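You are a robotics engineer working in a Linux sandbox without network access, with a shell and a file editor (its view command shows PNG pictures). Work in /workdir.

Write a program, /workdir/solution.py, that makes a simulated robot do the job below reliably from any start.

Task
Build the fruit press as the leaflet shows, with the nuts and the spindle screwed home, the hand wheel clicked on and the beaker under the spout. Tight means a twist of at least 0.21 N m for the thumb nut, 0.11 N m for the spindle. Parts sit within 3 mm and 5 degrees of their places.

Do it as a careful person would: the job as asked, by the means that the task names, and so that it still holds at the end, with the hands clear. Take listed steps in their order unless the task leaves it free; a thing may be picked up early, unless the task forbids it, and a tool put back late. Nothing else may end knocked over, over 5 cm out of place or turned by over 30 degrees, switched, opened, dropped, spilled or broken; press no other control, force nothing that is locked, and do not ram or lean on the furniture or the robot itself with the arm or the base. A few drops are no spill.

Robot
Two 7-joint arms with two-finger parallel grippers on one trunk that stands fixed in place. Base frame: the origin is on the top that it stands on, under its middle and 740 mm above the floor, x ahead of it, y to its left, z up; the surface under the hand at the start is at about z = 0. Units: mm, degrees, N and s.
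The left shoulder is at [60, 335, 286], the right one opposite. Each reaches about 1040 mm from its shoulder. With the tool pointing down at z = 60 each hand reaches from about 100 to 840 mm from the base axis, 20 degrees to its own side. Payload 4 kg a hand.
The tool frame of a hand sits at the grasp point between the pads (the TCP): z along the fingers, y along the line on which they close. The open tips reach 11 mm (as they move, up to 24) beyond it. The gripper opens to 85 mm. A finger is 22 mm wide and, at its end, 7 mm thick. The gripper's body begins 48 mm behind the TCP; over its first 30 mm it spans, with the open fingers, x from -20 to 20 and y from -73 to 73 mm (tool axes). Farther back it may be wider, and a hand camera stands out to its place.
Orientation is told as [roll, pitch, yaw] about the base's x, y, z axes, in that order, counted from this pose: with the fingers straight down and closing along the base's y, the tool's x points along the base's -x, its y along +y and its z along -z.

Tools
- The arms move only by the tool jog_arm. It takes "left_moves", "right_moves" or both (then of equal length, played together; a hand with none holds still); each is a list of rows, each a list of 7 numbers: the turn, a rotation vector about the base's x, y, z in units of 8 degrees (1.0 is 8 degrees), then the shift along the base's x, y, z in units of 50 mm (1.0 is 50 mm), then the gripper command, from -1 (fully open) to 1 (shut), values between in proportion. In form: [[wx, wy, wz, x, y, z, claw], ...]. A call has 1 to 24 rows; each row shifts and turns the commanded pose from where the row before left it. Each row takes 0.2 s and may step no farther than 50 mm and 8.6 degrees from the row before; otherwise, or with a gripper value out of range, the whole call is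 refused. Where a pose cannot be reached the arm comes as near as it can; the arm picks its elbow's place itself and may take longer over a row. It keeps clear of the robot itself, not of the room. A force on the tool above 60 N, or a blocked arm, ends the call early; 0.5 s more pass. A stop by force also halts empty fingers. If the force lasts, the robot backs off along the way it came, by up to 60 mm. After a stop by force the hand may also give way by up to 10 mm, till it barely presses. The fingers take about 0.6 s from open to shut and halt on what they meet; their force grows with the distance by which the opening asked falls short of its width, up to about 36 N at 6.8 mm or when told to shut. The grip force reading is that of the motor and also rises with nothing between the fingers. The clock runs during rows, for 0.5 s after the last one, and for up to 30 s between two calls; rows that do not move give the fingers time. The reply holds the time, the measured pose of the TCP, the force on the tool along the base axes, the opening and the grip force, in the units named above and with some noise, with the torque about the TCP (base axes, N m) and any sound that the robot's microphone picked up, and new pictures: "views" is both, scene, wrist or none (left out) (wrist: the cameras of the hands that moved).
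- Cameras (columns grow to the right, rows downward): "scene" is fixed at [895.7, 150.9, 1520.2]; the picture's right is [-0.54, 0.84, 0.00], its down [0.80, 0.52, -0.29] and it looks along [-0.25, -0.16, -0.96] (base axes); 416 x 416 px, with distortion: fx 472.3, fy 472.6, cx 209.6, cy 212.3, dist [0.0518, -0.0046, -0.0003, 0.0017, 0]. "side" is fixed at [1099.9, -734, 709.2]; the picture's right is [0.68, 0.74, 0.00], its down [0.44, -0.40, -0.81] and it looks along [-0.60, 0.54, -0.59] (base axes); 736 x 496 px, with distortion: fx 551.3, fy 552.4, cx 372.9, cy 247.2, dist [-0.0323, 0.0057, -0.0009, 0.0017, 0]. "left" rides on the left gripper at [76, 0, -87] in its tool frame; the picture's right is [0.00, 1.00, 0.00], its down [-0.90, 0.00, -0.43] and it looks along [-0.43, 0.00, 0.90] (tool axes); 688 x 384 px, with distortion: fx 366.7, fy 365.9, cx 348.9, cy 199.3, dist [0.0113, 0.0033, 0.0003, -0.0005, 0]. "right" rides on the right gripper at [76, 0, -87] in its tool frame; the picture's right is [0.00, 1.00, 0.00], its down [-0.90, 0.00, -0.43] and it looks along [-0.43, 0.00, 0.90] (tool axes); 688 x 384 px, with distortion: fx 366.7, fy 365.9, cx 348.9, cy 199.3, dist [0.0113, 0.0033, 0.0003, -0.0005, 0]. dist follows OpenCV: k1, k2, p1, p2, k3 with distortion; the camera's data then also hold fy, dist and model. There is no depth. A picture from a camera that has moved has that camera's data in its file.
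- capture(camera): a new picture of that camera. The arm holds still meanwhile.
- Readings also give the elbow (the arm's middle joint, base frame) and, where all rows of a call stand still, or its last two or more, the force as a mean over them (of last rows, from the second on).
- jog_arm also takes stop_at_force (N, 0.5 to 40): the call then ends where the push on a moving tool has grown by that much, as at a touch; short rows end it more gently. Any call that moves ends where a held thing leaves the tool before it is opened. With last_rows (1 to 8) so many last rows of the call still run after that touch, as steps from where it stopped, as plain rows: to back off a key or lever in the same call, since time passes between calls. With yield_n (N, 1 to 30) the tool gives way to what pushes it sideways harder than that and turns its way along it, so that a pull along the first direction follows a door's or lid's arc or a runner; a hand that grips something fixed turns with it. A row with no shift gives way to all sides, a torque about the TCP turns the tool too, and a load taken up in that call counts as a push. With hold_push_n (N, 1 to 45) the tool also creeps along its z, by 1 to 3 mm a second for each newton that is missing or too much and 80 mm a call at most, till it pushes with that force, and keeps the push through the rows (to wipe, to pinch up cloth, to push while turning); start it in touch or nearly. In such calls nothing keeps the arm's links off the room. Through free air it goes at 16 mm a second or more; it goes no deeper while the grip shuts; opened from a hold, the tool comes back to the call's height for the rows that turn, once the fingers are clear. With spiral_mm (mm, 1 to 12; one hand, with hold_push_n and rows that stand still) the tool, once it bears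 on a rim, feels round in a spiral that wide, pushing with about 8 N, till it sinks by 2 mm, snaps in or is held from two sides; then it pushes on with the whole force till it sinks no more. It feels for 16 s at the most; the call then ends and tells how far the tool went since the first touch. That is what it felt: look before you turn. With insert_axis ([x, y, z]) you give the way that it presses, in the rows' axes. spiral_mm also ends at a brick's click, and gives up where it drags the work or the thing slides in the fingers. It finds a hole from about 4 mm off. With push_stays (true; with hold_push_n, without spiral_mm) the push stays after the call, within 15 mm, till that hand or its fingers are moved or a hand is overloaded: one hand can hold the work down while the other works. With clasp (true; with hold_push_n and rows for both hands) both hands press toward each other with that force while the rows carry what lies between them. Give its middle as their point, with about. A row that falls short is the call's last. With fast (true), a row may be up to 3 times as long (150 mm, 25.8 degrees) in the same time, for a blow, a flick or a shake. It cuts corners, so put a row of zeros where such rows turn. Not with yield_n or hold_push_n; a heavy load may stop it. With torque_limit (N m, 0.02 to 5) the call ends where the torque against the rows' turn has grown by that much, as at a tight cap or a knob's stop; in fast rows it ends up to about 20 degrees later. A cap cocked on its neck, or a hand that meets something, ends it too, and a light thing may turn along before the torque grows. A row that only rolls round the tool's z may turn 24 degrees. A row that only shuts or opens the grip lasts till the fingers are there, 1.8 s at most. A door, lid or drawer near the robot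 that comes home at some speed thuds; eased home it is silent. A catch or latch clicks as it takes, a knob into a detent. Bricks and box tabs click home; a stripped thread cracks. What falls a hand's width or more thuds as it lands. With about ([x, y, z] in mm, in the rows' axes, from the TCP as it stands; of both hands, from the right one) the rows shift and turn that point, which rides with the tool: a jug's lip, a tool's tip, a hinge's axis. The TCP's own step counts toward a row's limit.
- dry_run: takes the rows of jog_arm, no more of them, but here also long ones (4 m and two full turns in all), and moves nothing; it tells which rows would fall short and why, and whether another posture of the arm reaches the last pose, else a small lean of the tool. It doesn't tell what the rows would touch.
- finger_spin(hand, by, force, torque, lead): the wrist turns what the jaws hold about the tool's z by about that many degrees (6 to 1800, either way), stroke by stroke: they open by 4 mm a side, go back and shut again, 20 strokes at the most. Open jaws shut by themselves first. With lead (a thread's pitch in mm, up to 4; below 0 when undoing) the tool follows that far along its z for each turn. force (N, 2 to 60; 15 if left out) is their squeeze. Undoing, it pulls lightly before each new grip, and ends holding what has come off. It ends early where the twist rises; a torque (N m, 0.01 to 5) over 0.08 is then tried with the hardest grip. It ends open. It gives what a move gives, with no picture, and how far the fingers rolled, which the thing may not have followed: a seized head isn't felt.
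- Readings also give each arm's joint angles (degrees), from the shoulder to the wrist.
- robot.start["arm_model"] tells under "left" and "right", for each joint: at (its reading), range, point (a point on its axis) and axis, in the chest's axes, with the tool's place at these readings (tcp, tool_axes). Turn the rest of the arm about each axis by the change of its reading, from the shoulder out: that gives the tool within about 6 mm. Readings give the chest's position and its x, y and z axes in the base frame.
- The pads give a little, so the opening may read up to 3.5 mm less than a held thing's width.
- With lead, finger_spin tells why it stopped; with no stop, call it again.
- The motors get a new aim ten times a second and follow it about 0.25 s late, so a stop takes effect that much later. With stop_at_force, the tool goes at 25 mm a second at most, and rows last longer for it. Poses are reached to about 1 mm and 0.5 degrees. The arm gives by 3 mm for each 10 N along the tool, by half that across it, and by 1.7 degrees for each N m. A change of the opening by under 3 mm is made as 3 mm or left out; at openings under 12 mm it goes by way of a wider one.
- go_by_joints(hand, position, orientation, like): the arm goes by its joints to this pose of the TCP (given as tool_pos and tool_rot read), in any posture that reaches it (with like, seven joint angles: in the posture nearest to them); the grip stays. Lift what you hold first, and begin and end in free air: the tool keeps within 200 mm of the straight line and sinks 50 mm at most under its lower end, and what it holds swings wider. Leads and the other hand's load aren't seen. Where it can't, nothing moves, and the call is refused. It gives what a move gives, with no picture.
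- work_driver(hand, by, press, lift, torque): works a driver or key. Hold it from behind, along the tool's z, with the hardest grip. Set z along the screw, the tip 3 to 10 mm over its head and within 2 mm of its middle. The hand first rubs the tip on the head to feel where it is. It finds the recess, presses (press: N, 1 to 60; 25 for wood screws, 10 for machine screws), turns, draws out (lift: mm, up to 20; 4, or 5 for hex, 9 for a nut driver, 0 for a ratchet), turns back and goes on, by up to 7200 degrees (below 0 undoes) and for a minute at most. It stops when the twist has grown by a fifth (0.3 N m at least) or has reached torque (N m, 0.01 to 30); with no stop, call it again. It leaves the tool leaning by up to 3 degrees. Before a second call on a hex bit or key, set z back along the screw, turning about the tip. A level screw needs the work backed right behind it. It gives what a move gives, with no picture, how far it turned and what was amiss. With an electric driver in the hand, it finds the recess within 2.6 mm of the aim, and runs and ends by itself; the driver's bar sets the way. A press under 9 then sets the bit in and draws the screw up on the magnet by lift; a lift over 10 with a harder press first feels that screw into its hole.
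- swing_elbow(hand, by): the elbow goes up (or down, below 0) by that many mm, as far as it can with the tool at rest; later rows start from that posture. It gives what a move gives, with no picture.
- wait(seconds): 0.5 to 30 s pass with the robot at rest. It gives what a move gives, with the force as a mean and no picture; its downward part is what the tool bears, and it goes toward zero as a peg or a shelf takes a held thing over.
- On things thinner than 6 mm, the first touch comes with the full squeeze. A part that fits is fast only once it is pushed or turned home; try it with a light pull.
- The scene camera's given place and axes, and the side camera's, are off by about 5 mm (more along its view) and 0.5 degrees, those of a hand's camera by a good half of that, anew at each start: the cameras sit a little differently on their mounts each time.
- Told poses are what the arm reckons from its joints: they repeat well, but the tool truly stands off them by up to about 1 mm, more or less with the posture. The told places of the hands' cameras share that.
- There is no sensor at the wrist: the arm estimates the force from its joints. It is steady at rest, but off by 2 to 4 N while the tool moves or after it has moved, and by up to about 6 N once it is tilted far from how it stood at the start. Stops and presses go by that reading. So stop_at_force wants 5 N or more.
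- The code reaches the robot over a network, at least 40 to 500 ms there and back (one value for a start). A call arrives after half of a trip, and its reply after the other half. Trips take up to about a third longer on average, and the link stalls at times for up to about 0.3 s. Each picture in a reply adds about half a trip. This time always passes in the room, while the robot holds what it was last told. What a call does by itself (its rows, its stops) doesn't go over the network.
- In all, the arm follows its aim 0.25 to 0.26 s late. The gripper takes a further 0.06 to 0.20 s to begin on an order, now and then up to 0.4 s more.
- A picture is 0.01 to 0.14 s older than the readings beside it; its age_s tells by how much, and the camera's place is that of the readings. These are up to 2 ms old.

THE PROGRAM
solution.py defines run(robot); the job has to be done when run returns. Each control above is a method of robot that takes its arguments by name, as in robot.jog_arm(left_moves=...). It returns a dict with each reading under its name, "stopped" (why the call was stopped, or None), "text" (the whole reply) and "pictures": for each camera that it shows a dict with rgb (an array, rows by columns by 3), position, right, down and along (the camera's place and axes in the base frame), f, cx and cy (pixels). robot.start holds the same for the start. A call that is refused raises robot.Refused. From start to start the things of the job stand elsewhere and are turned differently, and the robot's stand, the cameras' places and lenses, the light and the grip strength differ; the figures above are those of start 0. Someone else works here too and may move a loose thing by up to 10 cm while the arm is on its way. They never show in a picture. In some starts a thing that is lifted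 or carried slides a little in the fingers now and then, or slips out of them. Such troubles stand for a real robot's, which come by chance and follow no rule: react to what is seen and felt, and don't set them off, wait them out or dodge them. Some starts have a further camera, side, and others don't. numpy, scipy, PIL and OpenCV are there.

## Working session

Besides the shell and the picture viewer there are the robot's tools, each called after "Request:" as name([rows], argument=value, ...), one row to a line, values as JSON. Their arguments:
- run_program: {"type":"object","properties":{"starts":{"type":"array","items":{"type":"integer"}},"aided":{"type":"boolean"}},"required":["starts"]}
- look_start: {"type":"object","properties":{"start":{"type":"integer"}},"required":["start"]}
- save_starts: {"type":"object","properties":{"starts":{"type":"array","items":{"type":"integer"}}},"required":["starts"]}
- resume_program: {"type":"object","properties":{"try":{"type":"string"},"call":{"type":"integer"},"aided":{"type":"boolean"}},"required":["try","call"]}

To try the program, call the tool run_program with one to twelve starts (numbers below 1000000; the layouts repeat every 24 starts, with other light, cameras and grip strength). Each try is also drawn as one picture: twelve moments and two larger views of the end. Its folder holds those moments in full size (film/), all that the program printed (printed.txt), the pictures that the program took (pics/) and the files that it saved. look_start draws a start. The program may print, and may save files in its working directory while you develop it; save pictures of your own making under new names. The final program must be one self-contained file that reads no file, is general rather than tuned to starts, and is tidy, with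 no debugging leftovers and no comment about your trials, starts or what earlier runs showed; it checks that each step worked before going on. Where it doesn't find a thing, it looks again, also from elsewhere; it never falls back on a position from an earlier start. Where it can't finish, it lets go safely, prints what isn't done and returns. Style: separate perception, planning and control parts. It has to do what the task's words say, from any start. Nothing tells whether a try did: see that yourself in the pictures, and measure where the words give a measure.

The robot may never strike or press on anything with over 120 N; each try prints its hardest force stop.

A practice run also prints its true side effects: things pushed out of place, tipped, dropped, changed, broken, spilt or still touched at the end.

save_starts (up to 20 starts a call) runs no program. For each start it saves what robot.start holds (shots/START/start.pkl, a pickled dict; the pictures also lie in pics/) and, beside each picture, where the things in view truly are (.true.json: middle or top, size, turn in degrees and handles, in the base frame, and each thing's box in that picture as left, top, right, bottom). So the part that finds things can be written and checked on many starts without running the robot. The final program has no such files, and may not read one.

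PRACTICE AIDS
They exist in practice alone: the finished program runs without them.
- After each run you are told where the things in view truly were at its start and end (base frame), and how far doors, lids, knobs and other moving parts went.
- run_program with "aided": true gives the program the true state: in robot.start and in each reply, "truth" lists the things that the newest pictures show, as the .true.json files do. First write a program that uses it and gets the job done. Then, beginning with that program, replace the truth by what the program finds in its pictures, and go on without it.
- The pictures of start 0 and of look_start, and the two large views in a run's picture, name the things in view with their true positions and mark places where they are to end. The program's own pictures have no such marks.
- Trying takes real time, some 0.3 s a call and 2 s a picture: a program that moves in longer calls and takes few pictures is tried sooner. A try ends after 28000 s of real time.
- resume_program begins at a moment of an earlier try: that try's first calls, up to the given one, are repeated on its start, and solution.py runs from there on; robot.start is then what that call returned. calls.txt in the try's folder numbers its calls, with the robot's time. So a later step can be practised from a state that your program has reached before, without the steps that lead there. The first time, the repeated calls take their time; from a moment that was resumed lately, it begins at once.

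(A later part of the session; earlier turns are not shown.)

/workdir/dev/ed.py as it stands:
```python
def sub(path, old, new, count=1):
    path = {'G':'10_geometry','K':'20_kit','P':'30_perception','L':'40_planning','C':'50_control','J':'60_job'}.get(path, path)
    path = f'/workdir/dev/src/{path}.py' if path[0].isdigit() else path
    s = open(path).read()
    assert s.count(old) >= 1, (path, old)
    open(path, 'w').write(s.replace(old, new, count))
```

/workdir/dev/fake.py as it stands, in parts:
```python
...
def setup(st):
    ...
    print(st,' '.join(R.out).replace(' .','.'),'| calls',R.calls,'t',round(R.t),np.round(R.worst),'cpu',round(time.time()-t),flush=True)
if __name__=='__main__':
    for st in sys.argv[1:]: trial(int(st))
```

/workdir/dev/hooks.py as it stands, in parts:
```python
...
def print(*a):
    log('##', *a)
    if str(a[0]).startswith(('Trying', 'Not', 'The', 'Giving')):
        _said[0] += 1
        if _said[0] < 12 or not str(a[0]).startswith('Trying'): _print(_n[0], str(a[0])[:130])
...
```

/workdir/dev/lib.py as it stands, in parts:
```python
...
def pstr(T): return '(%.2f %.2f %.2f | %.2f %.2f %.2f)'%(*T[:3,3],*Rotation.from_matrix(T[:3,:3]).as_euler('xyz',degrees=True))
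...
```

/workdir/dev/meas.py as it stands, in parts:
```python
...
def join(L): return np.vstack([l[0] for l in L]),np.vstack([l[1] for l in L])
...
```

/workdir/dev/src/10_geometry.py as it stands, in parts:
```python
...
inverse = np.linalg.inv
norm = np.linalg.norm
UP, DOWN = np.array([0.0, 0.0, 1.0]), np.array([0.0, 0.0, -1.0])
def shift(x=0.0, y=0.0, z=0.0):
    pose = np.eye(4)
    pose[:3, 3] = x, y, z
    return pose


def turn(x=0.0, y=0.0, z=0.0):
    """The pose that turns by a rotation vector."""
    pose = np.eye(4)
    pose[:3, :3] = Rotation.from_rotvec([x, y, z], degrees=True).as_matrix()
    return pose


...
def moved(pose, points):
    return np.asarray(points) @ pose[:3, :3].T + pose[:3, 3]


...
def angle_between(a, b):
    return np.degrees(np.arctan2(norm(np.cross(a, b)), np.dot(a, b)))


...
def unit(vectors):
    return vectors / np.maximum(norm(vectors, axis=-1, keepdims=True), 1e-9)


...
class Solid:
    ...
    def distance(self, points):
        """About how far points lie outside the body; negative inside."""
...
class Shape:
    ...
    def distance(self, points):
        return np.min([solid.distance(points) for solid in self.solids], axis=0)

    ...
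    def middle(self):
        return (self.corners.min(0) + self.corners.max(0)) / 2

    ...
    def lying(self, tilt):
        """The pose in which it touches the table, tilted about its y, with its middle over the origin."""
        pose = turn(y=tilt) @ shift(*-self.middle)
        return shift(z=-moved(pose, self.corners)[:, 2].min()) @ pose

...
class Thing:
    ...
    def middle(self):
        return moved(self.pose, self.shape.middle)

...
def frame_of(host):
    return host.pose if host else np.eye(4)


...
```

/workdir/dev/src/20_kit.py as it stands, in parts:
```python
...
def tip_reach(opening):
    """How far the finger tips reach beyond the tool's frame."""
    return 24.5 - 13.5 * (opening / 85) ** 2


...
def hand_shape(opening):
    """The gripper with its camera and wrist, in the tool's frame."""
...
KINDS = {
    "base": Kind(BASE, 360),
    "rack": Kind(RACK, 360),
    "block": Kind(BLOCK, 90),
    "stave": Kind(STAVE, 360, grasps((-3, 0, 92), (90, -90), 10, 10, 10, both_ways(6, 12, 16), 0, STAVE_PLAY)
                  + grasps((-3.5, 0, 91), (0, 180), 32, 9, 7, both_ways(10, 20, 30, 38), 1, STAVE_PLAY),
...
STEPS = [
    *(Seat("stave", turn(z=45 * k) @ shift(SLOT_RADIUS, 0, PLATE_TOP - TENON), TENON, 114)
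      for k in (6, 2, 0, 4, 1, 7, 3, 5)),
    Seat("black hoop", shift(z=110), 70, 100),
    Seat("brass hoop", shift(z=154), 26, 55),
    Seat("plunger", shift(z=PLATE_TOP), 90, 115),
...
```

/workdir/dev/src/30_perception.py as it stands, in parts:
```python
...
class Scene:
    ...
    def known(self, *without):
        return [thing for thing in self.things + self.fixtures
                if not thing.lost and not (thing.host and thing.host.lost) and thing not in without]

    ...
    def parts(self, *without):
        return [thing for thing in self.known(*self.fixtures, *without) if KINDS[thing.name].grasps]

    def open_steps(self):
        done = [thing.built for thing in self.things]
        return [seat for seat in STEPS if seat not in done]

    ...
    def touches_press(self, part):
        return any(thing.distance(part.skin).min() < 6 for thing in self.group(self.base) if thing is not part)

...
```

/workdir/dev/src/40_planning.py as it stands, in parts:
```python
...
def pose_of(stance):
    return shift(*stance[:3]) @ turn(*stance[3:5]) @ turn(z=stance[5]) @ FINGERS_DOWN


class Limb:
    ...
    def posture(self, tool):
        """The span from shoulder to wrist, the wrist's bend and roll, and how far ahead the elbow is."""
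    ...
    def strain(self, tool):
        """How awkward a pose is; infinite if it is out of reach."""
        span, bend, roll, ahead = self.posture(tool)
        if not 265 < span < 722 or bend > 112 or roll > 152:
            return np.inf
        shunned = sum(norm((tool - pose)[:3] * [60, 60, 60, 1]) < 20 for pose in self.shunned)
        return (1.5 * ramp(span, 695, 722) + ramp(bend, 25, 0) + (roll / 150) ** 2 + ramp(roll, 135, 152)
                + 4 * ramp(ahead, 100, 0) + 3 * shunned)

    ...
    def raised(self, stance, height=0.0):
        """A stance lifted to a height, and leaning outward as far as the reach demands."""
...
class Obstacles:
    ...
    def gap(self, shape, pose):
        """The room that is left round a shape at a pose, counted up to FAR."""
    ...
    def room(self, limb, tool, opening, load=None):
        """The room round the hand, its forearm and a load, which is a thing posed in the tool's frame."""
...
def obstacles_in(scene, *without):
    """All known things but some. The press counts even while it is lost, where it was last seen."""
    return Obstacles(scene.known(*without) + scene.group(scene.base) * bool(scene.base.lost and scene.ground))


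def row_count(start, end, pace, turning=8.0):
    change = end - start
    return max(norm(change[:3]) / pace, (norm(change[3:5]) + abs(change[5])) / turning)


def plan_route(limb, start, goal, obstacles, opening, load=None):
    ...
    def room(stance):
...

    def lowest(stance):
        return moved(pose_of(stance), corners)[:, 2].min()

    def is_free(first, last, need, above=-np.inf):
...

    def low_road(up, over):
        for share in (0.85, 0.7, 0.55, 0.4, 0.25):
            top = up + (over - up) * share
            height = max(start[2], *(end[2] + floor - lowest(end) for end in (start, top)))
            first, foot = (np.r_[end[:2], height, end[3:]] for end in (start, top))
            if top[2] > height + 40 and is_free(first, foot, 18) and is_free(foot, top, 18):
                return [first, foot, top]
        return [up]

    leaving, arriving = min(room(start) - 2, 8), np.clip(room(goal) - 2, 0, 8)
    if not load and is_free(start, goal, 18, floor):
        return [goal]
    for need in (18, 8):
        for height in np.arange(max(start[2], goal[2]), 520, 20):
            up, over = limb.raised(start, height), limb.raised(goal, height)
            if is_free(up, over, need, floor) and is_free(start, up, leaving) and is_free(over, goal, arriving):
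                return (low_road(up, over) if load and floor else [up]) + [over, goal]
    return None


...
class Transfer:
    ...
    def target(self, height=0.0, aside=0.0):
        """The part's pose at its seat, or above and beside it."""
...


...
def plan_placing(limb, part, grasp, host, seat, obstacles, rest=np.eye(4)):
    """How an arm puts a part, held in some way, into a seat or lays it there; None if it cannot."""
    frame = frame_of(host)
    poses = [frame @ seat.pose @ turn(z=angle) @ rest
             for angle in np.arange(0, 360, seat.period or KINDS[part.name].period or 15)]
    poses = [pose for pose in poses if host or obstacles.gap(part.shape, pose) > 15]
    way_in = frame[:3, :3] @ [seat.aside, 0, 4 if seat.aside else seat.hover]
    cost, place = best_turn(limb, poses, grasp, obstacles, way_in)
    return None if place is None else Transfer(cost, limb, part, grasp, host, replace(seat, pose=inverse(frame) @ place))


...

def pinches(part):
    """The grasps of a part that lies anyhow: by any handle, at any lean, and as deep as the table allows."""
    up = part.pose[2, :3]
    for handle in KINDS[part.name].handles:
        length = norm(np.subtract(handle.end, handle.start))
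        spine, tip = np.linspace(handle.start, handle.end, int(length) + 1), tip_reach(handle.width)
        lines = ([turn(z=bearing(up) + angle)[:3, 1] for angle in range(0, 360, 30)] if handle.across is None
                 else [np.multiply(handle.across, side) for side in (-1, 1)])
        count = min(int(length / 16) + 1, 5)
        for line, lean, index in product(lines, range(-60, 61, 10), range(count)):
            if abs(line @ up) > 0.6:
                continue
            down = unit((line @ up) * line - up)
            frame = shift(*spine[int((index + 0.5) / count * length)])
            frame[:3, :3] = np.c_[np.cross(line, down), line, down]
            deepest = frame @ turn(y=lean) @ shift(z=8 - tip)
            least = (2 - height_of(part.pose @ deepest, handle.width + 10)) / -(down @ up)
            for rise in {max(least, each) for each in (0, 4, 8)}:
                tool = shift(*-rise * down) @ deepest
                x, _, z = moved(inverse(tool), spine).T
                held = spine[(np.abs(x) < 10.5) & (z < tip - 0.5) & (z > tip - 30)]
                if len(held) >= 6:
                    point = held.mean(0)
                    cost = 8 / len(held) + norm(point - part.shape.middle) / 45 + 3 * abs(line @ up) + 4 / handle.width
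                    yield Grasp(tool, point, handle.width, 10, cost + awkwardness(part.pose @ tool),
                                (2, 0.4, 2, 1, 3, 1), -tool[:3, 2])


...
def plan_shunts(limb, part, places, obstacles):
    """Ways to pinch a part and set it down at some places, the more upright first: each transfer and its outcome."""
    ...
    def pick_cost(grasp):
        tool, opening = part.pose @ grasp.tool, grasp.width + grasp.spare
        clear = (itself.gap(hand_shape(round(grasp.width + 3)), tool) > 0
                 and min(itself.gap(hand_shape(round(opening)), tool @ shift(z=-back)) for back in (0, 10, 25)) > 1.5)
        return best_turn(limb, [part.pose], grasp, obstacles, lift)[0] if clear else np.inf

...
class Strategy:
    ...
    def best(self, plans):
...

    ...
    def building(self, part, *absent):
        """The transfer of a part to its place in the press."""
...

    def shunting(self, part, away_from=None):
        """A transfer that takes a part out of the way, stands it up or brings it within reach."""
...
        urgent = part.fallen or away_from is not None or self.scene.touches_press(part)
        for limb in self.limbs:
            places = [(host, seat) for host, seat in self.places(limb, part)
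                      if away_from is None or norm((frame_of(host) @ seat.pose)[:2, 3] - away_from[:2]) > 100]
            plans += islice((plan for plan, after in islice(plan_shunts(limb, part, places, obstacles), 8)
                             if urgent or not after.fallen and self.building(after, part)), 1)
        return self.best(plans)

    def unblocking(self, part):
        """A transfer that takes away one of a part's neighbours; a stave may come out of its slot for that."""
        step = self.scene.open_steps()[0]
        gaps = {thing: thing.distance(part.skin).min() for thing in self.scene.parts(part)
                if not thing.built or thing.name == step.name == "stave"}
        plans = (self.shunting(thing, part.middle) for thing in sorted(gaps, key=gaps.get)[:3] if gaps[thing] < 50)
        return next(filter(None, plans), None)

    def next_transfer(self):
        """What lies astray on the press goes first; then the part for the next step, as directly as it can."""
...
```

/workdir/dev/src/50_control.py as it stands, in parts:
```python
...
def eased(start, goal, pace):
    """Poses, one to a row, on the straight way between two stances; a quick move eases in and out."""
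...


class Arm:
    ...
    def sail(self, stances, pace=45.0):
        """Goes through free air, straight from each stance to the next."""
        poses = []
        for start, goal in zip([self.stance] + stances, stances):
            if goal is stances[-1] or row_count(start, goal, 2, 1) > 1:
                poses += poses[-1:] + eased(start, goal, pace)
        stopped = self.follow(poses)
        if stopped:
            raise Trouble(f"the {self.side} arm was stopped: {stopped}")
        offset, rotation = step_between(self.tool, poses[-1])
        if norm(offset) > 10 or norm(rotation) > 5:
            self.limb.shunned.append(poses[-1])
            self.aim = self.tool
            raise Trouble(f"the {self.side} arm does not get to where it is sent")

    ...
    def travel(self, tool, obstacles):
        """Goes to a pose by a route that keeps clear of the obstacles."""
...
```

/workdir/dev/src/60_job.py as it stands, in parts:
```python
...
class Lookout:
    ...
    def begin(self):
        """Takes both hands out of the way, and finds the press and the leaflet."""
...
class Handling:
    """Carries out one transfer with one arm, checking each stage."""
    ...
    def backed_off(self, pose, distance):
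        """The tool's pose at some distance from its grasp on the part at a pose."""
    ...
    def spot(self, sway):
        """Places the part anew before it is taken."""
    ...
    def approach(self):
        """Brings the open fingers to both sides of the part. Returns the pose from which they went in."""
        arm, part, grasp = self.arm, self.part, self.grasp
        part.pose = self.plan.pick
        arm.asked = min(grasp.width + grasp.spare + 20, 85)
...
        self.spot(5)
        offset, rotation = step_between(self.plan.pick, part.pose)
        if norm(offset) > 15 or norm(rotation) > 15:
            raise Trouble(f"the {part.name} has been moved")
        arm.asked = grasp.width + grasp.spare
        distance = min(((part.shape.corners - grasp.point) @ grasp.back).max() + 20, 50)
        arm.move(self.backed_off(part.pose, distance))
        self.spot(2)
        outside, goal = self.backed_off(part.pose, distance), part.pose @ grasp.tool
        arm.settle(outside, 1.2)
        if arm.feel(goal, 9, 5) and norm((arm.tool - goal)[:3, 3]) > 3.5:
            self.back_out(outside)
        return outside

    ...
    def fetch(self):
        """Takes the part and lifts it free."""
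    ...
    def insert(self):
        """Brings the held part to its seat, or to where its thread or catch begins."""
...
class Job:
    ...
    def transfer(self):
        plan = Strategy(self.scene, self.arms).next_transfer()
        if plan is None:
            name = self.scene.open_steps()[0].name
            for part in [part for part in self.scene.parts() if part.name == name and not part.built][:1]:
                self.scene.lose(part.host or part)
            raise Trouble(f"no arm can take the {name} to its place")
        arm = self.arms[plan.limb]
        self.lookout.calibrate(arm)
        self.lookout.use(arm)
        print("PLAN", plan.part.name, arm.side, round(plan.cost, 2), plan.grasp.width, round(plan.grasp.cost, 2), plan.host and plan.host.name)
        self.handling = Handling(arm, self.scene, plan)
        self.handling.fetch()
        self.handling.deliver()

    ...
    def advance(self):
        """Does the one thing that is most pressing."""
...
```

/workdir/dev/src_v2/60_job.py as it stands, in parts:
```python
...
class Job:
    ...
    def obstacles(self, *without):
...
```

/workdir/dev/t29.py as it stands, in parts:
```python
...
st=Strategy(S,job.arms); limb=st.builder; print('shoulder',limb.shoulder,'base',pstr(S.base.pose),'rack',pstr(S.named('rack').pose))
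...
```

```bash
cd /workdir/dev; export OMP_NUM_THREADS=1; python3 - <<'EOF'
from ed import sub
sub('L', 'from itertools', 'from itertools') if False else None
sub('G', 'from itertools import islice, product', 'from itertools import islice, product, takewhile')
sub('L', '''            for plan in sorted(filter(None, plans), key=lambda plan: plan.cost)[:2]:
''', '''            for plan in sorted(filter(None, plans), key=lambda plan: plan.cost):
''')
sub('L', '''        for limb in self.limbs:
            places = [(host, seat) for host, seat in self.places(limb, part)
                      if away_from is None or norm((frame_of(host) @ seat.pose)[:2, 3] - away_from[:2]) > 100]
            plans += islice((plan for plan, after in islice(plan_shunts(limb, part, places, obstacles), 8)
                             if urgent or not after.fallen and self.building(after, part)), 1)
        return self.best(plans)
''', '''        onward = {}

        def helps(after):
            place = after.pose.round(1).tobytes()
            if place not in onward:
                onward[place] = urgent or self.building(after, part)
            return onward[place]

        for limb in self.limbs:
            places = [(host, seat) for host, seat in self.places(limb, part)
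                      if away_from is None or norm((frame_of(host) @ seat.pose)[:2, 3] - away_from[:2]) > 100]
            shunts = takewhile(lambda shunt: urgent or not shunt[1].fallen, plan_shunts(limb, part, places, obstacles))
            plans.append(next((plan for plan, after in shunts if helps(after)), None))
        return self.best(plans)
''')
EOF
cat >> t29.py <<'EOF'
for limb in st.limbs:
    for plan,after in islice(plan_shunts(limb,part,st.places(limb,part),ob),3): print('shunt',limb.shoulder,round(plan.cost,2),plan.grasp.width,plan.grasp.point,round(angle_between(plan.grasp.back,UP)),pstr(after.pose),bool(st.building(after,part)))
p=st.next_transfer(); print(p.limb.shoulder,p.cost,p.grasp,pstr(p.target()))
EOF
sed -i "s/^    for plan,after in plan_shunts(limb,part,st.places(limb,part),ob): print.*//; s/^        print(g.width.*//" t29.py; python3 t29.py 2 6; python3 t29.py 17 7
```

```text
['cal5:base', 'stLe30', 'stLe20', 'stLe20', 'stLe20', 'stL16', 'stL12']
shoulder [ 59.9 335.1 285.9] base (493.23 242.59 0.00 | 0.00 0.00 13.00) rack (716.75 -55.25 0.00 | 0.00 0.00 -10.00)
stave (684.66 -75.99 6.00 | 0.00 0.00 -10.00)
stave (757.87 16.70 6.00 | 0.00 0.00 -10.00)
shunt [ 59.9 335.1 285.9] 0.88 32 [-2.79  0.   50.  ] 20 (757.87 16.70 6.00 | 0.00 0.00 -10.00) False
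shunt [ 59.9 335.1 285.9] 0.89 32 [-2.79  0.   50.  ] 20 (702.72 26.43 6.00 | 0.00 0.00 -10.00) True
shunt [ 59.9 335.1 285.9] 0.89 32 [-2.79  0.   50.  ] 20 (748.84 -34.51 6.00 | 0.00 0.00 -10.00) False
shunt [  59.9 -334.9  285.9] 1.14 32 [-2.79  0.   50.  ] 20 (730.78 -136.93 6.00 | 0.00 0.00 -10.00) False
shunt [  59.9 -334.9  285.9] 1.16 32 [-2.79  0.   50.  ] 20 (739.81 -85.72 6.00 | 0.00 0.00 -10.00) False
shunt [  59.9 -334.9  285.9] 1.16 32 [-2.79  0.   50.  ] 20 (748.84 -34.51 6.00 | 0.00 0.00 -10.00) False
[ 59.9 335.1 285.9] 0.8894195311771862 Grasp(tool=array([[ 0.94,  0.  ,  0.34, -7.58],
       [ 0.  , -1.  ,  0.  ,  0.  ],
       [ 0.34,  0.  , -0.94, 55.71],
       [ 0.  ,  0.  ,  0.  ,  1.  ]]), point=array([-2.79,  0.  , 50.  ]), width=32, spare=10, cost=np.float64(0.6436327559251456), play=(2, 0.4, 2, 1, 3, 1), back=array([-0.34, -0.  ,  0.94])) (702.72 26.43 6.00 | 0.00 0.00 -10.00)
['cal5:base', 'stLe38', 'stLe30', 'stL16', 'stL16', 'stL6', 'stL12', 'stL0']
shoulder [ 60.  334.9 286.1] base (526.66 250.98 0.00 | 0.00 0.00 -6.00) rack (694.62 -70.12 0.00 | 0.00 0.00 16.00)
stave (743.04 -137.39 6.00 | 0.00 0.00 16.00)
shunt [ 60.  334.9 286.1] 2.77 13 [-1.6  0.  53.5] 40 (743.04 -137.39 6.00 | 0.00 0.00 16.00) False
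shunt [ 60.  334.9 286.1] 2.8 13 [-1.6  0.  53.5] 40 (689.21 -152.82 6.00 | 0.00 0.00 16.00) False
shunt [ 60.  334.9 286.1] 2.84 13 [-1.6  0.  53.5] 40 (728.71 -87.40 6.00 | 0.00 0.00 16.00) False
shunt [  60.  -335.1  286.1] 0.57 32 [-2.88  0.   53.5 ] 10 (743.04 -137.39 6.00 | 0.00 0.00 16.00) False
shunt [  60.  -335.1  286.1] 0.57 32 [-2.88  0.   53.5 ] 10 (689.21 -152.82 6.00 | 0.00 0.00 16.00) False
shunt [  60.  -335.1  286.1] 0.58 32 [-2.88  0.   53.5 ] 10 (728.71 -87.40 6.00 | 0.00 0.00 16.00) False
[  60.  -335.1  286.1] 0.5765124585825904 Grasp(tool=array([[ 0.98,  0.  ,  0.17, -5.13],
       [ 0.  , -1.  ,  0.  ,  0.  ],
       [ 0.17,  0.  , -0.98, 60.37],
       [ 0.  ,  0.  ,  0.  ,  1.  ]]), point=array([-2.88,  0.  , 53.5 ]), width=32, spare=10, cost=np.float64(0.5255791413631907), play=(2, 0.4, 2, 1, 3, 1), back=array([-0.17, -0.  ,  0.98])) (674.88 -102.84 6.00 | 0.00 0.00 16.00)
```

```bash
cd /workdir/dev; export OMP_NUM_THREADS=1; python3 - <<'EOF'
from ed import sub
sub('L', '''def pinches(part):''', '''def depth_in_hand(part, grasp):
    """How far a part reaches in between the fingers, from their tips."""
    x, y, z = moved(inverse(grasp.tool), part.shape.skin).T
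    return tip_reach(grasp.width) - z[(np.abs(x) < 14) & (np.abs(y) < grasp.width / 2 + 12)].min()


def pinches(part):''')
sub('L', '''        clear = (itself.gap(hand_shape(round(grasp.width + 3)), tool) > 0
''', '''        clear = (depth_in_hand(part, grasp) < 42 and itself.gap(hand_shape(round(grasp.width + 3)), tool) > 0
''')
sub('J', 'distance = min(((part.shape.corners - grasp.point) @ grasp.back).max() + 20, 50)', 'distance = depth_in_hand(part, grasp) + 11')
EOF
python3 - <<'EOF'
import sys; sys.path.insert(0,'/workdir/dev')
from lib import *
for n,k in KINDS.items():
    if k.grasps: print(n,[round(depth_in_hand(Thing(n,k.shape,np.eye(4)),g)) for g in k.grasps])
EOF
(python3 fake.py 2 3 9 16 > /tmp/f1.txt 2>&1 & python3 fake.py 17 18 22 23 > /tmp/f2.txt 2>&1; wait); cat /tmp/f1.txt /tmp/f2.txt
```

```text
stave [20, 21, 23, 24, 21, 23, 24, 20, 21, 23, 24, 21, 23, 24, 20, 20, 20, 20, 20, 20, 21, 21, 20, 20, 20, 21, 21, 20, 20, 20, 20, 20]
black hoop [11, 12]
brass hoop [11, 12]
plunger [24, 26, 27, 28, 26, 27, 28]
beam [14, 16, 17, 20, 16, 17, 21]
nut [18]
spindle [35]
wheel [20]
beaker [24, 25, 26, 28]
2 cal5:base stLe30 stLe20 stLe20 stLe20 stL16 stL12 [staveL>rack w32 c1.6] stL6 [staveL>rack w32 c1.6] stL6 blL6 brL6 plL0 beL8 nuL0 nuL0 spL0 whL0 beL17 | calls 255 t 646 [747. 109. 149.] cpu 29
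3 cal5:black stLe30 stLe20 stLe20 stL16 stL12 stL12 stL0 [staveL>rack w32 c1.2] stL0 blL6 brL6 plL0 beL16 nuL0 nuL0 spL0 whL0 beL17 | calls 248 t 616 [747. 105. 133.] cpu 28
9 cal5:base stLe30 stLe30 stLe20 stLe20 stL16 stL12 stL6 [staveL>rack w32 c1.5] stL6 blL6 brL6 plL10 beL8 nuL0 nuL0 spL0 whL0 beL21 | calls 249 t 627 [738. 108. 148.] cpu 25
16 cal5:base stLe20 stLe20 stLe20 stL16 stL6 stL6 stL0 [staveL>rack w32 c1.2] stL0 blL6 brL6 plL10 beL8 nuL0 nuL0 spL0 whL0 beL21 | calls 246 t 615 [742. 108. 129.] cpu 24
17 cal5:base stLe38 stLe30 stL16 stL16 stL6 stL12 stL0 cal5:brass [staveR>rack w32 c1.2] stL12 blL6 brL6 plL0 beL0 nuL0 nuL0 spL0 whL0 beL17 | calls 256 t 655 [743. 107. 138.] cpu 28
18 UNWIND cal5:base stLe20 stLe10 stLe10 stL16 stL6 stL0 stL0 [staveL>rack w32 c1.2] stL0 blL6 brL6 plL10 beL8 nuL0 nuL0 spL0 whL0 beL17 | calls 244 t 604 [733. 106. 128.] cpu 26
22 cal5:base stLe30 stLe20 stLe20 stLe20 stL12 stL12 stL6 [staveL>rack w32 c1.5] stL12 blL6 brL6 plL0 beL16 nuL0 nuL0 spL0 whL0 beL17 | calls 246 t 621 [741. 109. 148.] cpu 27
23 cal5:base stLe20 stLe20 stLe20 stL16 stL6 stL6 stL0 [staveL>rack w32 c1.2] stL0 blL6 brL6 plL0 beL0 nuL0 nuL0 spL0 whL0 beL17 | calls 244 t 609 [746. 108. 129.] cpu 25
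```

```bash
cd /workdir/dev; export OMP_NUM_THREADS=1; cat > mc.py <<'EOF'
"""Monte Carlo of recoveries with the kinematic stand-in: mc.py NAMES COUNT SEED"""
from fake import *
import lib
def prebuild(job,name,rng):
    S=job.scene; k=int(rng.choice([i for i,s in enumerate(STEPS) if s.name==name]))
    for seat in STEPS[:k]:
        p=min((p for p in S.parts() if p.name==seat.name and not p.built),key=lambda p:norm(p.middle-S.base.middle)*(-1 if rng.random()<.3 else 1))
        p.pose,p.host,p.built,p.lift=S.base.pose@seat.pose,S.base,seat,seat.hover
    if name=='stave':
        # the stray is the last one left
        for seat in STEPS[k:7]:
            p=next(p for p in S.parts() if p.name==seat.name and not p.built); p.pose,p.host,p.built,p.lift=S.base.pose@seat.pose,S.base,seat,seat.hover
    if name=='nut' and k==12:
        seat=STEPS[12]; p=next(p for p in S.parts() if p.name==seat.name and not p.built); p.pose,p.host,p.built,p.lift=S.base.pose@seat.pose,S.base,seat,seat.hover
    return next(p for p in S.parts() if p.name==name and not p.built)
def case(name,seed):
    rng=np.random.default_rng(seed); st=int(rng.integers(24)); R,job=setup(st); S=job.scene; job.lookout.begin()
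    part=prebuild(job,name,rng); kind=KINDS[name]; origin=part.middle; part.host=None; part.lift=30
    tilt=rng.choice([t for t in kind.tilts if t] or [0])
    while True:
        xy=origin[:2]+(S.base.middle[:2]-origin[:2])*rng.random()+rng.normal(size=2)*70
        pose=shift(*xy)@turn(z=rng.uniform(0,360))@kind.shape.lying(tilt)@turn(z=0 if kind.period>=180 else rng.uniform(0,360))
        pose=shift(z=-moved(pose,kind.shape.corners)[:,2].min())@pose
        part.pose=pose; gap=min(obstacles_in(S,part).gap(part.shape,pose),min(t.distance(part.skin).min() for t in S.known(part)))
        if gap>0.3 and xy[0]<770: break
    n=len(S.open_steps()); t=time.time(); loc=moved(inverse(S.base.pose),part.middle)[:2].round(); ok=False
    for i in range(14):
        try: job.advance()
        except Trouble as e:
            R.out.append(f'!{e}')
            if 'no arm' in str(e): break
        if len(S.open_steps())<n: ok=True; break
    print('  ' if ok else '**',name,seed,'st',st,'tilt',tilt,'at',loc,'gap',round(gap),' '.join(o for o in R.out if not o.startswith(('cal','UNW'))),'cpu',round(time.time()-t),flush=True)
if __name__=='__main__':
    for name in sys.argv[1].split(','):
        for seed in range(int(sys.argv[3]),int(sys.argv[3])+int(sys.argv[2])): case(name.replace('_',' '),seed)
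EOF
(timeout 560 python3 mc.py stave,nut,spindle 8 0 > /tmp/f1.txt 2>&1 & timeout 560 python3 mc.py plunger,wheel,beaker 8 0 > /tmp/f2.txt 2>&1; wait); cat /tmp/f1.txt /tmp/f2.txt
```

```text
** stave 0 st 20 tilt -90 at [211. -43.] gap 25 [staveL>None w32 c9.8] hunt4 [staveL>None w32 c9.7] hunt4 [staveL>None w32 c9.7] hunt4 [staveL>None w32 c9.7] hunt4 [staveL>None w32 c9.7] hunt4 [staveL>None w32 c9.7] hunt4 [staveL>None w32 c9.7] hunt4 cpu 33
   stave 1 st 11 tilt -90 at [ 113. -103.] gap 6 [staveL>rack w32 c4.8] stL16 cpu 5
** stave 2 st 20 tilt -90 at [224. -82.] gap 17 [staveL>None w32 c10.4] hunt4 [staveL>None w32 c9.7] hunt4 [staveL>None w32 c9.7] hunt4 [staveL>None w32 c9.7] hunt4 [staveL>None w32 c9.7] hunt4 [staveL>None w32 c9.7] hunt4 [staveL>None w32 c9.7] hunt4 cpu 31
   stave 3 st 19 tilt 94 at [ 121. -165.] gap 15 [staveL>rack w32 c8.3] [staveL>rack w32 c1.7] stL12 cpu 9
** stave 4 st 17 tilt 94 at [ 207. -127.] gap 11 [staveL>None w32 c10.4] hunt4 [staveL>None w32 c10.1] hunt4 [staveL>None w32 c10.1] hunt4 [staveL>None w32 c10.1] hunt4 [staveL>None w32 c10.1] hunt4 [staveL>None w32 c10.1] hunt4 [staveL>None w32 c10.1] hunt4 cpu 16
   stave 5 st 16 tilt -90 at [  21. -250.] gap 6 [brass hoopL>None w12 c2.6] [staveL>rack w32 c5.7] [staveL>rack w32 c1.5] stL12 cpu 20
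** stave 6 st 10 tilt 94 at [ 174. -111.] gap 7 [staveL>None w32 c10.9] hunt4 [staveL>None w32 c10.1] hunt4 [staveL>None w32 c10.1] hunt4 [staveL>None w32 c10.1] hunt4 [staveL>None w32 c10.1] hunt4 [staveL>None w32 c10.1] hunt4 [staveL>None w32 c10.1] hunt4 cpu 22
   stave 7 st 22 tilt 94 at [123. -99.] gap 11 [staveL>rack w32 c5.7] [staveL>rack w32 c1.5] stL12 cpu 10
** nut 0 st 20 tilt 90 at [ 33. 236.] gap 25 [nutL>None w29.5 c5.3] !the left arm has no free route [nutL>None w29.5 c5.3] !the left arm has no free route [nutL>None w29.5 c5.3] !the left arm has no free route [nutL>None w29.5 c5.3] !the left arm has no free route [nutL>None w29.5 c5.3] !the left arm has no free route [nutL>None w29.5 c5.3] !the left arm has no free route [nutL>None w29.5 c5.3] !the left arm has no free route [nutL>None w29.5 c5.3] !the left arm has no free route [nutL>None w29.5 c5.3] !the left arm has no free route [nutL>None w29.5 c5.3] !the left arm has no free route [nutL>None w29.5 c5.3] !the left arm has no free route [nutL>None w29.5 c5.3] !the left arm has no free route [nutL>None w29.5 c5.3] !the left arm has no free route [nutL>None w29.5 c5.3] !the left arm has no free route cpu 68
   nut 1 st 11 tilt 180 at [192.  57.] gap 25 [nutL>None w17 c13.7] hunt4 [nutL>None w29.5 c10.1] hunt4 [nutL>None w29.5 c4.1] nuL0 cpu 13
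** nut 2 st 20 tilt 90 at [-69. 251.] gap 25 [nutL>None w29.5 c4.3] !the left arm has no free route [nutL>None w29.5 c4.3] !the left arm has no free route [nutL>None w29.5 c4.3] !the left arm has no free route [nutL>None w29.5 c4.3] !the left arm has no free route [nutL>None w29.5 c4.3] !the left arm has no free route [nutL>None w29.5 c4.3] !the left arm has no free route [nutL>None w29.5 c4.3] !the left arm has no free route [nutL>None w29.5 c4.3] !the left arm has no free route [nutL>None w29.5 c4.3] !the left arm has no free route [nutL>None w29.5 c4.3] !the left arm has no free route [nutL>None w29.5 c4.3] !the left arm has no free route [nutL>None w29.5 c4.3] !the left arm has no free route [nutL>None w29.5 c4.3] !the left arm has no free route [nutL>None w29.5 c4.3] !the left arm has no free route cpu 67
   nut 3 st 19 tilt 180 at [137. 177.] gap 25 [nutL>None w29.5 c14.8] hunt4 [nutL>None w29.5 c4.7] nuL0 cpu 11
** nut 4 st 17 tilt 90 at [196. 117.] gap 25 [nutL>None w29.5 c10.1] hunt4 [nutL>None w29.5 c10.1] hunt4 [nutL>None w29.5 c10.1] hunt4 [nutL>None w29.5 c10.1] hunt4 [nutL>None w29.5 c10.1] hunt4 [nutL>None w29.5 c10.1] hunt4 [nutL>None w29.5 c10.1] hunt4 cpu 16
** nut 5 st 16 tilt 66 at [ 87. -81.] gap 1 [nutL>None w29.5 c7.8] !the left arm has no free route [nutL>None w29.5 c7.8] !the left arm has no free route [nutL>None w29.5 c7.8] !the left arm has no free route [nutL>None w29.5 c7.8] !the left arm has no free route [nutL>None w29.5 c7.8] !the left arm has no free route [nutL>None w29.5 c7.8] !the left arm has no free route [nutL>None w29.5 c7.8] !the left arm has no free route [nutL>None w29.5 c7.8] !the left arm has no free route [nutL>None w29.5 c7.8] !the left arm has no free route [nutL>None w29.5 c7.8] !the left arm has no free route [nutL>None w29.5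 c7.8] !the left arm has no free route [nutL>None w29.5 c7.8] !the left arm has no free route [nutL>None w29.5 c7.8] !the left arm has no free route [nutL>None w29.5 c7.8] !the left arm has no free route cpu 110
** nut 6 st 10 tilt 90 at [176.  76.] gap 14 [beakerL>None w44 c2.3] [nutL>None w29.5 c10.1] hunt4 [nutL>None w29.5 c10.1] hunt4 [nutL>None w29.5 c10.1] hunt4 [nutL>None w29.5 c10.1] hunt4 [nutL>None w29.5 c10.1] hunt4 [nutL>None w29.5 c10.1] hunt4 [nutL>None w29.5 c10.1] cpu 31
** nut 7 st 22 tilt 180 at [158. -26.] gap 6 [nutL>None w17 c13.4] hunt4 [nutL>None w29.5 c10.1] hunt4 [nutL>None w29.5 c10.1] hunt4 [nutL>None w29.5 c10.1] hunt4 [nutL>None w29.5 c10.1] hunt4 [nutL>None w29.5 c10.1] hunt4 [nutL>None w29.5 c10.1] hunt4 cpu 26
   spindle 0 st 20 tilt 90 at [ 24. 266.] gap 18 [spindleL>block w28 c5.9] spL0 cpu 7
   plunger 0 st 20 tilt 108 at [  72. -214.] gap 25 [plungerR>None w26 c4.3] plL0 cpu 9
   plunger 1 st 11 tilt 108 at [  24. -439.] gap 25 [plungerL>None w26 c7.1] plL10 cpu 7
   plunger 2 st 20 tilt 108 at [ 104. -129.] gap 4 [plungerL>None w26 c11.7] hunt4 [plungerR>None w26 c6.2] plL10 cpu 18
   plunger 3 st 19 tilt 108 at [-102. -306.] gap 25 [plungerL>None w26 c4.3] plL0 cpu 6
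   plunger 4 st 17 tilt 108 at [  13. -281.] gap 25 [plungerR>None w26 c6.9] plL0 cpu 7
** plunger 5 st 16 tilt 108 at [ 95. -86.] gap 2 !no arm can take the plunger to its place cpu 35
   plunger 6 st 10 tilt 108 at [  84. -216.] gap 25 [plungerL>None w26 c6.9] plL0 cpu 5
   plunger 7 st 22 tilt 108 at [ -82. -316.] gap 25 [plungerL>None w26 c4.7] plL0 cpu 7
   wheel 0 st 20 tilt 180 at [140. 176.] gap 25 [wheelL>None w24 c9.3] hunt4 [wheelL>None w57.5 c2.4] whL0 cpu 14
   wheel 1 st 11 tilt 180 at [ 71. 174.] gap 25 [wheelL>None w24 c9.3] hunt4 [wheelL>None w57.5 c2.0] whL0 cpu 16
   wheel 2 st 20 tilt 48 at [ 60. 324.] gap 25 [wheelL>None w57.5 c1.9] whL0 cpu 5
** wheel 3 st 19 tilt 48 at [ 29. 182.] gap 25 [wheelL>None w57.5 c3.7] !the left arm has no free route [wheelL>None w57.5 c3.7] !the left arm has no free route [wheelL>None w57.5 c3.7] !the left arm has no free route [wheelL>None w57.5 c3.7] !the left arm has no free route [wheelL>None w57.5 c3.7] !the left arm has no free route [wheelL>None w57.5 c3.7] !the left arm has no free route [wheelL>None w57.5 c3.7] !the left arm has no free route [wheelL>None w57.5 c3.7] !the left arm has no free route [wheelL>None w57.5 c3.7] !the left arm has no free route [wheelL>None w57.5 c3.7] !the left arm has no free route [wheelL>None w57.5 c3.7] !the left arm has no free route [wheelL>None w57.5 c3.7] !the left arm has no free route [wheelL>None w57.5 c3.7] !the left arm has no free route [wheelL>None w57.5 c3.7] !the left arm has no free route cpu 108
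   wheel 4 st 17 tilt 180 at [ 37. 244.] gap 25 [wheelL>None w24 c9.5] hunt4 [wheelL>None w57.5 c2.0] whL0 cpu 11
   wheel 5 st 16 tilt 180 at [ 22. 385.] gap 7 [wheelL>None w24 c9.2] hunt4 [wheelL>None w57.5 c2.0] whL0 cpu 12
   wheel 6 st 10 tilt 180 at [ 40. 163.] gap 15 [wheelL>None w24 c9.2] hunt4 [wheelL>None w57.5 c2.1] whL0 cpu 17
   wheel 7 st 22 tilt 180 at [-55. 160.] gap 12 [wheelL>None w24 c9.1] hunt4 [wheelL>None w57.5 c2.0] whL0 cpu 22
   beaker 0 st 20 tilt 180 at [157. 112.] gap 25 [beakerL>None w44 c12.2] hunt4 [beakerL>None w44 c3.4] beL17 cpu 18
   beaker 1 st 11 tilt 180 at [224. -91.] gap 25 [beakerL>None w44 c12.4] hunt4 [beakerL>None w44 c3.7] beL17 cpu 17
   beaker 2 st 20 tilt 86 at [203. -90.] gap 19 [beakerL>None w44 c9.3] hunt4 [beakerL>None w44 c4.5] beL17 cpu 15
   beaker 3 st 19 tilt 86 at [141.  68.] gap 8 [beakerL>None w44 c5.5] beL17 cpu 11
   beaker 4 st 17 tilt 180 at [184.  37.] gap 22 [beakerL>None w44 c12.2] hunt4 [beakerL>None w44 c3.3] beL17 cpu 14
** beaker 5 st 16 tilt 180 at [ 96. -82.] gap 2 [beakerL>None w44 c13.5] !the left arm has no free route !the left arm has no free route !the left arm has no free route !the left arm has no free route !the left arm has no free route !the left arm has no free route !the left arm has no free route !the left arm has no free route !the left arm has no free route !the left arm has no free route !the left arm has no free route !the left arm has no free route !the left arm has no free route !the left arm has no free route cpu 102
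   beaker 6 st 10 tilt 180 at [123.  90.] gap 25 [beakerL>None w44 c12.2] hunt4 [beakerL>None w44 c3.3] beL17 cpu 21
   beaker 7 st 22 tilt 180 at [216. 110.] gap 25 [beakerL>None w44 c12.3] hunt4 [beakerL>None w44 c3.5] beL17 cpu 18
```

```bash
cd /workdir/dev; export OMP_NUM_THREADS=1; python3 - <<'EOF'
from ed import sub
sub('L', '''    poses = [pose for pose in poses if host or obstacles.gap(part.shape, pose) > 15]
''', '''    if not host:    # a part that is laid down should not point away from the arm that has to stand it up
        outward = unit((seat.pose[:3, 3] - limb.shoulder)[:2])
        poses = [pose for pose in poses if pose[:2, 2] @ outward < 0.15 and obstacles.gap(part.shape, pose) > 15]
''')
sub('L', '''    leaving, arriving = min(room(start) - 2, 8), np.clip(room(goal) - 2, 0, 8)
    if not load and is_free(start, goal, 18, floor):
        return [goal]
    for need in (18, 8):
        for height in np.arange(max(start[2], goal[2]), 520, 20):
            up, over = limb.raised(start, height), limb.raised(goal, height)
            if is_free(up, over, need, floor) and is_free(start, up, leaving) and is_free(over, goal, arriving):
                return (low_road(up, over) if load and floor else [up]) + [over, goal]
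    return None
''', '''    def in_the_open(stance, need):
        """A stance from which the hand can rise, beside one that may lie under something."""
        ways = [np.zeros(3), -pose_of(stance)[:3, 2]] + [turn(z=angle)[:3, 0] for angle in range(0, 360, 45)]
        beside = (stance + np.r_[distance * way, 0, 0, 0] for distance in (40, 100) for way in ways)
        return next((other for other in beside if limb.strain(pose_of(other)) < np.inf
                     and is_free(stance, other, need) and is_free(other, limb.raised(other, 400), need)), stance)

    def over_the_top(first, last):
        for need in (18, 8):
            for height in np.arange(max(first[2], last[2]), 520, 20):
                up, over = limb.raised(first, height), limb.raised(last, height)
                if is_free(up, over, need, floor) and is_free(first, up, leaving) and is_free(over, last, arriving):
                    return [first, *(low_road(first, up, over) if load and floor else [up]), over, last, goal]
        return None

    leaving, arriving = min(room(start) - 2, 8), np.clip(room(goal) - 2, 0, 8)
    if not load and is_free(start, goal, 18, floor):
        return [goal]
    return over_the_top(start, goal) or over_the_top(in_the_open(start, leaving), in_the_open(goal, arriving))
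''')
sub('L', '''    def low_road(up, over):
        for share in (0.85, 0.7, 0.55, 0.4, 0.25):
            top = up + (over - up) * share
            height = max(start[2], *(end[2] + floor - lowest(end) for end in (start, top)))
            first, foot = (np.r_[end[:2], height, end[3:]] for end in (start, top))
            if top[2] > height + 40 and is_free(first, foot, 18) and is_free(foot, top, 18):
                return [first, foot, top]
''', '''    def low_road(first, up, over):
        for share in (0.85, 0.7, 0.55, 0.4, 0.25):
            top = up + (over - up) * share
            height = max(first[2], *(end[2] + floor - lowest(end) for end in (first, top)))
            lifted, foot = (np.r_[end[:2], height, end[3:]] for end in (first, top))
            if top[2] > height + 40 and is_free(lifted, foot, 18) and is_free(foot, top, 18):
                return [lifted, foot, top]
''')
sub('C', '''        poses = []
        for start, goal in zip([self.stance] + stances, stances):
            if goal is stances[-1] or row_count(start, goal, 2, 1) > 1:
                poses += poses[-1:] + eased(start, goal, pace)
''', '''        legs = list(zip([self.stance] + stances, stances))
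        poses = []
        for start, goal in [leg for leg in legs if row_count(*leg, 2, 1) > 1] or legs[-1:]:
            poses += poses[-1:] + eased(start, goal, pace)
''')
sub('L', '''        obstacles, plans = obstacles_in(self.scene, part), []
        urgent = part.fallen or away_from is not None or self.scene.touches_press(part)
        onward = {}

        def helps(after):
            place = after.pose.round(1).tobytes()
            if place not in onward:
                onward[place] = urgent or self.building(after, part)
            return onward[place]

        for limb in self.limbs:
            places = [(host, seat) for host, seat in self.places(limb, part)
                      if away_from is None or norm((frame_of(host) @ seat.pose)[:2, 3] - away_from[:2]) > 100]
            shunts = takewhile(lambda shunt: urgent or not shunt[1].fallen, plan_shunts(limb, part, places, obstacles))
            plans.append(next((plan for plan, after in shunts if helps(after)), None))
        return self.best(plans)
''', '''        obstacles, verdicts, plans = obstacles_in(self.scene, part), {}, []
        urgent = part.fallen or away_from is not None or self.scene.touches_press(part)
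        places = {limb: [(host, seat) for host, seat in self.places(limb, part)
                         if away_from is None or norm((frame_of(host) @ seat.pose)[:2, 3] - away_from[:2]) > 100]
                  for limb in self.limbs}

        def leads_on(after):
            if not after.fallen:
                return bool(self.building(after, part))
            return any(then.tilt < after.tilt - 30 for limb in self.limbs
                       for _, then in islice(plan_shunts(limb, after, places[limb], obstacles), 1))

        def promising(after):
            place = after.pose.round(1).tobytes()
            verdicts[place] = verdicts[place] if place in verdicts else leads_on(after)
            return verdicts[place]

        for limb in self.limbs:
            shunts = plan_shunts(limb, part, places[limb], obstacles)
            shunts = list(islice(shunts, 10)) if urgent else takewhile(lambda shunt: not shunt[1].fallen, shunts)
            plans.append(next((plan for plan, after in shunts if promising(after)), None))
            if urgent and shunts:
                plans.append(replace(shunts[0][0], cost=shunts[0][0].cost + 4))
        return self.best(plans)
''')
sub('J', '''        self.handling = Handling(arm, self.scene, plan)
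        self.handling.fetch()
''', '''        self.handling = Handling(arm, self.scene, plan)
        self.handling.fetch()
''')
sub('J', '''        arm.travel(self.backed_off(part.pose, self.kind.look), obstacles_in(self.scene))
        self.spot(5)
''', '''        arm.travel(self.backed_off(part.pose, self.kind.look), obstacles_in(self.scene))
        self.spot(5)
''')
sub('L', '''        shunned = sum(norm((tool - pose)[:3] * [60, 60, 60, 1]) < 20 for pose in self.shunned)
''', '''        shunned = sum(norm((tool - pose)[:3] * [1, 1, 1, 0.002]) < 0.33 for pose in self.shunned)
''')
EOF
(timeout 560 python3 mc.py stave,nut,spindle 8 0 > /tmp/f1.txt 2>&1 & timeout 560 python3 mc.py spindle,wheel,beaker 6 0 > /tmp/f2.txt 2>&1; wait); cat /tmp/f1.txt /tmp/f2.txt | cut -c1-260
```

```text
   stave 0 st 20 tilt -90 at [211. -43.] gap 25 [staveL>None w32 c10.3] hunt4 [staveL>rack w32 c7.8] stL12 cpu 13
   stave 1 st 11 tilt -90 at [ 113. -103.] gap 6 [staveL>rack w32 c4.8] stL16 cpu 11
   stave 2 st 20 tilt -90 at [224. -82.] gap 17 [staveL>None w32 c11.1] hunt4 [staveL>rack w32 c8.0] stL12 cpu 13
   stave 3 st 19 tilt 94 at [ 121. -165.] gap 15 [staveL>rack w32 c8.7] stL6 cpu 11
   stave 4 st 17 tilt 94 at [ 207. -127.] gap 11 [staveL>None w32 c10.8] hunt4 [staveL>rack w32 c6.7] stL6 cpu 17
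   stave 5 st 16 tilt -90 at [  21. -250.] gap 6 [brass hoopL>None w12 c2.6] [staveL>rack w32 c5.5] stL12 cpu 23
   stave 6 st 10 tilt 94 at [ 174. -111.] gap 7 [staveL>None w32 c11.2] hunt4 [staveL>rack w32 c5.5] stL12 cpu 22
   stave 7 st 22 tilt 94 at [123. -99.] gap 11 [staveL>rack w32 c9.7] [staveL>rack w32 c1.5] stL12 cpu 11
   nut 0 st 20 tilt 90 at [ 33. 236.] gap 25 [nutL>None w29.5 c5.3] nuL0 cpu 11
   nut 1 st 11 tilt 180 at [192.  57.] gap 25 [nutL>None w17 c13.9] hunt4 [nutL>None w29.5 c4.9] nuL0 cpu 21
   nut 2 st 20 tilt 90 at [-69. 251.] gap 25 [nutL>None w29.5 c4.3] nuL0 cpu 11
   nut 3 st 19 tilt 180 at [137. 177.] gap 25 [nutL>None w29.5 c14.8] hunt4 [nutL>None w29.5 c4.7] nuL0 cpu 15
   nut 4 st 17 tilt 90 at [196. 117.] gap 25 [nutL>None w29.5 c10.4] hunt4 [nutL>None w29.5 c4.0] nuL0 cpu 8
   nut 5 st 16 tilt 66 at [ 87. -81.] gap 1 [nutL>None w29.5 c7.8] hunt4 [nutL>None w29.5 c2.7] nuL0 cpu 17
   nut 6 st 10 tilt 90 at [176.  76.] gap 14 [beakerL>None w44 c2.3] [nutL>None w29.5 c10.4] hunt4 [nutL>None w29.5 c4.0] nuL0 cpu 25
   nut 7 st 22 tilt 180 at [158. -26.] gap 6 [nutL>None w17 c13.8] hunt4 [nutL>None w29.5 c4.6] nuL0 cpu 21
   spindle 0 st 20 tilt 90 at [ 24. 266.] gap 18 [spindleL>block w28 c5.9] spL0 cpu 10
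   spindle 1 st 11 tilt 90 at [ 48. 210.] gap 25 [spindleL>block w28 c5.8] spL0 cpu 9
   spindle 2 st 20 tilt 83 at [ 54. 242.] gap 25 [spindleL>block w28 c5.3] spL0 cpu 7
   spindle 3 st 19 tilt 83 at [  4. 199.] gap 25 [spindleL>block w28 c4.8] spL0 cpu 6
   spindle 4 st 17 tilt 90 at [-38. 167.] gap 25 [spindleL>None w28 c11.7] hunt4 [spindleL>block w28 c5.5] spL0 cpu 14
   spindle 5 st 16 tilt 90 at [ 74. 166.] gap 4 [spindleL>block w28 c6.3] spL0 cpu 8
   spindle 6 st 10 tilt 90 at [  7. 198.] gap 25 [spindleL>block w28 c5.2] spL0 cpu 5
   spindle 7 st 22 tilt 90 at [168.  87.] gap 14 [spindleL>None w28 c10.3] hunt4 [spindleL>block w28 c6.1] spL0 cpu 12
   spindle 0 st 20 tilt 90 at [ 24. 266.] gap 18 [spindleL>block w28 c5.9] spL0 cpu 12
   spindle 1 st 11 tilt 90 at [ 48. 210.] gap 25 [spindleL>block w28 c5.8] spL0 cpu 12
   spindle 2 st 20 tilt 83 at [ 54. 242.] gap 25 [spindleL>block w28 c5.3] spL0 cpu 8
   spindle 3 st 19 tilt 83 at [  4. 199.] gap 25 [spindleL>block w28 c4.8] spL0 cpu 7
   spindle 4 st 17 tilt 90 at [-38. 167.] gap 25 [spindleL>None w28 c11.7] hunt4 [spindleL>block w28 c5.5] spL0 cpu 17
   spindle 5 st 16 tilt 90 at [ 74. 166.] gap 4 [spindleL>block w28 c6.3] spL0 cpu 11
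   wheel 0 st 20 tilt 180 at [140. 176.] gap 25 [wheelL>None w24 c9.3] hunt4 [wheelL>None w57.5 c2.2] whL0 cpu 23
   wheel 1 st 11 tilt 180 at [ 71. 174.] gap 25 [wheelL>None w24 c9.3] hunt4 [wheelL>None w57.5 c2.0] whL0 cpu 19
   wheel 2 st 20 tilt 48 at [ 60. 324.] gap 25 [wheelL>None w57.5 c1.9] whL0 cpu 4
   wheel 3 st 19 tilt 48 at [ 29. 182.] gap 25 [wheelL>None w57.5 c3.7] whL0 cpu 8
   wheel 4 st 17 tilt 180 at [ 37. 244.] gap 25 [wheelL>None w24 c9.5] hunt4 [wheelL>None w57.5 c2.0] whL0 cpu 17
   wheel 5 st 16 tilt 180 at [ 22. 385.] gap 7 [wheelL>None w24 c9.2] hunt4 [wheelL>None w57.5 c2.0] whL0 cpu 13
   beaker 0 st 20 tilt 180 at [157. 112.] gap 25 [beakerL>None w44 c12.2] hunt4 [beakerL>None w44 c3.4] beL17 cpu 23
   beaker 1 st 11 tilt 180 at [224. -91.] gap 25 [beakerL>None w44 c12.4] hunt4 [beakerL>None w44 c3.7] beL17 cpu 26
   beaker 2 st 20 tilt 86 at [203. -90.] gap 19 [beakerL>None w44 c9.7] hunt4 [beakerL>None w44 c3.1] beL17 cpu 22
   beaker 3 st 19 tilt 86 at [141.  68.] gap 8 [beakerL>None w44 c5.5] beL17 cpu 15
   beaker 4 st 17 tilt 180 at [184.  37.] gap 22 [beakerL>None w44 c12.2] hunt4 [beakerL>None w44 c3.3] beL17 cpu 26
** beaker 5 st 16 tilt 180 at [ 96. -82.] gap 2 [beakerL>None w44 c13.5] !the left arm has no free route !the left arm has no free route !the left arm has no free route !the left arm has no free route !the left arm has no free route !the left arm has no free r
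```

```bash
cd /workdir/dev; export OMP_NUM_THREADS=1; cat > t30.py <<'EOF'
from mc import *
import lib
pr=lib.plan_route
def hook(limb,start,goal,obstacles,opening,load=None):
    r=pr(limb,start,goal,obstacles,opening,load)
    if r is None:
        builtins.print('start',start.round(),'goal',goal.round(),'room',obstacles.room(limb,pose_of(start),opening,load),obstacles.room(limb,pose_of(goal),opening,load),np.round(limb.posture(pose_of(start))),np.round(limb.posture(pose_of(goal))))
        for e in (start,goal):
            builtins.print([ (h,limb.raised(e,h)[3:5].round().tolist(),round(obstacles.room(limb,pose_of(limb.raised(e,h)),opening,load),1)) for h in range(40,520,40)])
        sys.exit()
    return r
lib.plan_route=hook
case(sys.argv[1],int(sys.argv[2]))
EOF
python3 t30.py beaker 5
```

```text
start [644. 183.  69.  27.  12. -66.] goal [667. 421.  62. -62. -17. -75.] room 18.647200633900567 25.0 [712. 100.  42. 403.] [648.  86. 134. 404.]
[(40, [27.0, 12.0], np.float64(18.6)), (80, [27.0, 12.0], np.float64(15.6)), (120, [27.0, 12.0], np.float64(23.7)), (160, [27.0, 10.0], np.float64(8.6)), (200, [26.0, 8.0], np.float64(10.6)), (240, [25.0, 4.0], 25.0), (280, [25.0, 2.0], 25.0), (320, [24.0, -1.0], 25.0), (360, [23.0, -5.0], 25.0), (400, [21.0, -11.0], 25.0), (440, [20.0, -15.0], 25.0), (480, [19.0, -21.0], 25.0)]
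[(40, [-62.0, -17.0], 25.0), (80, [-62.0, -17.0], 25.0), (120, [-62.0, -17.0], 25.0), (160, [-62.0, -17.0], 25.0), (200, [-62.0, -17.0], 25.0), (240, [-62.0, -17.0], 25.0), (280, [-62.0, -17.0], 25.0), (320, [-62.0, -17.0], 25.0), (360, [-62.0, -17.0], 25.0), (400, [-62.0, -17.0], 25.0), (440, [-62.0, -17.0], 25.0), (480, [-61.0, -21.0], 25.0)]
```

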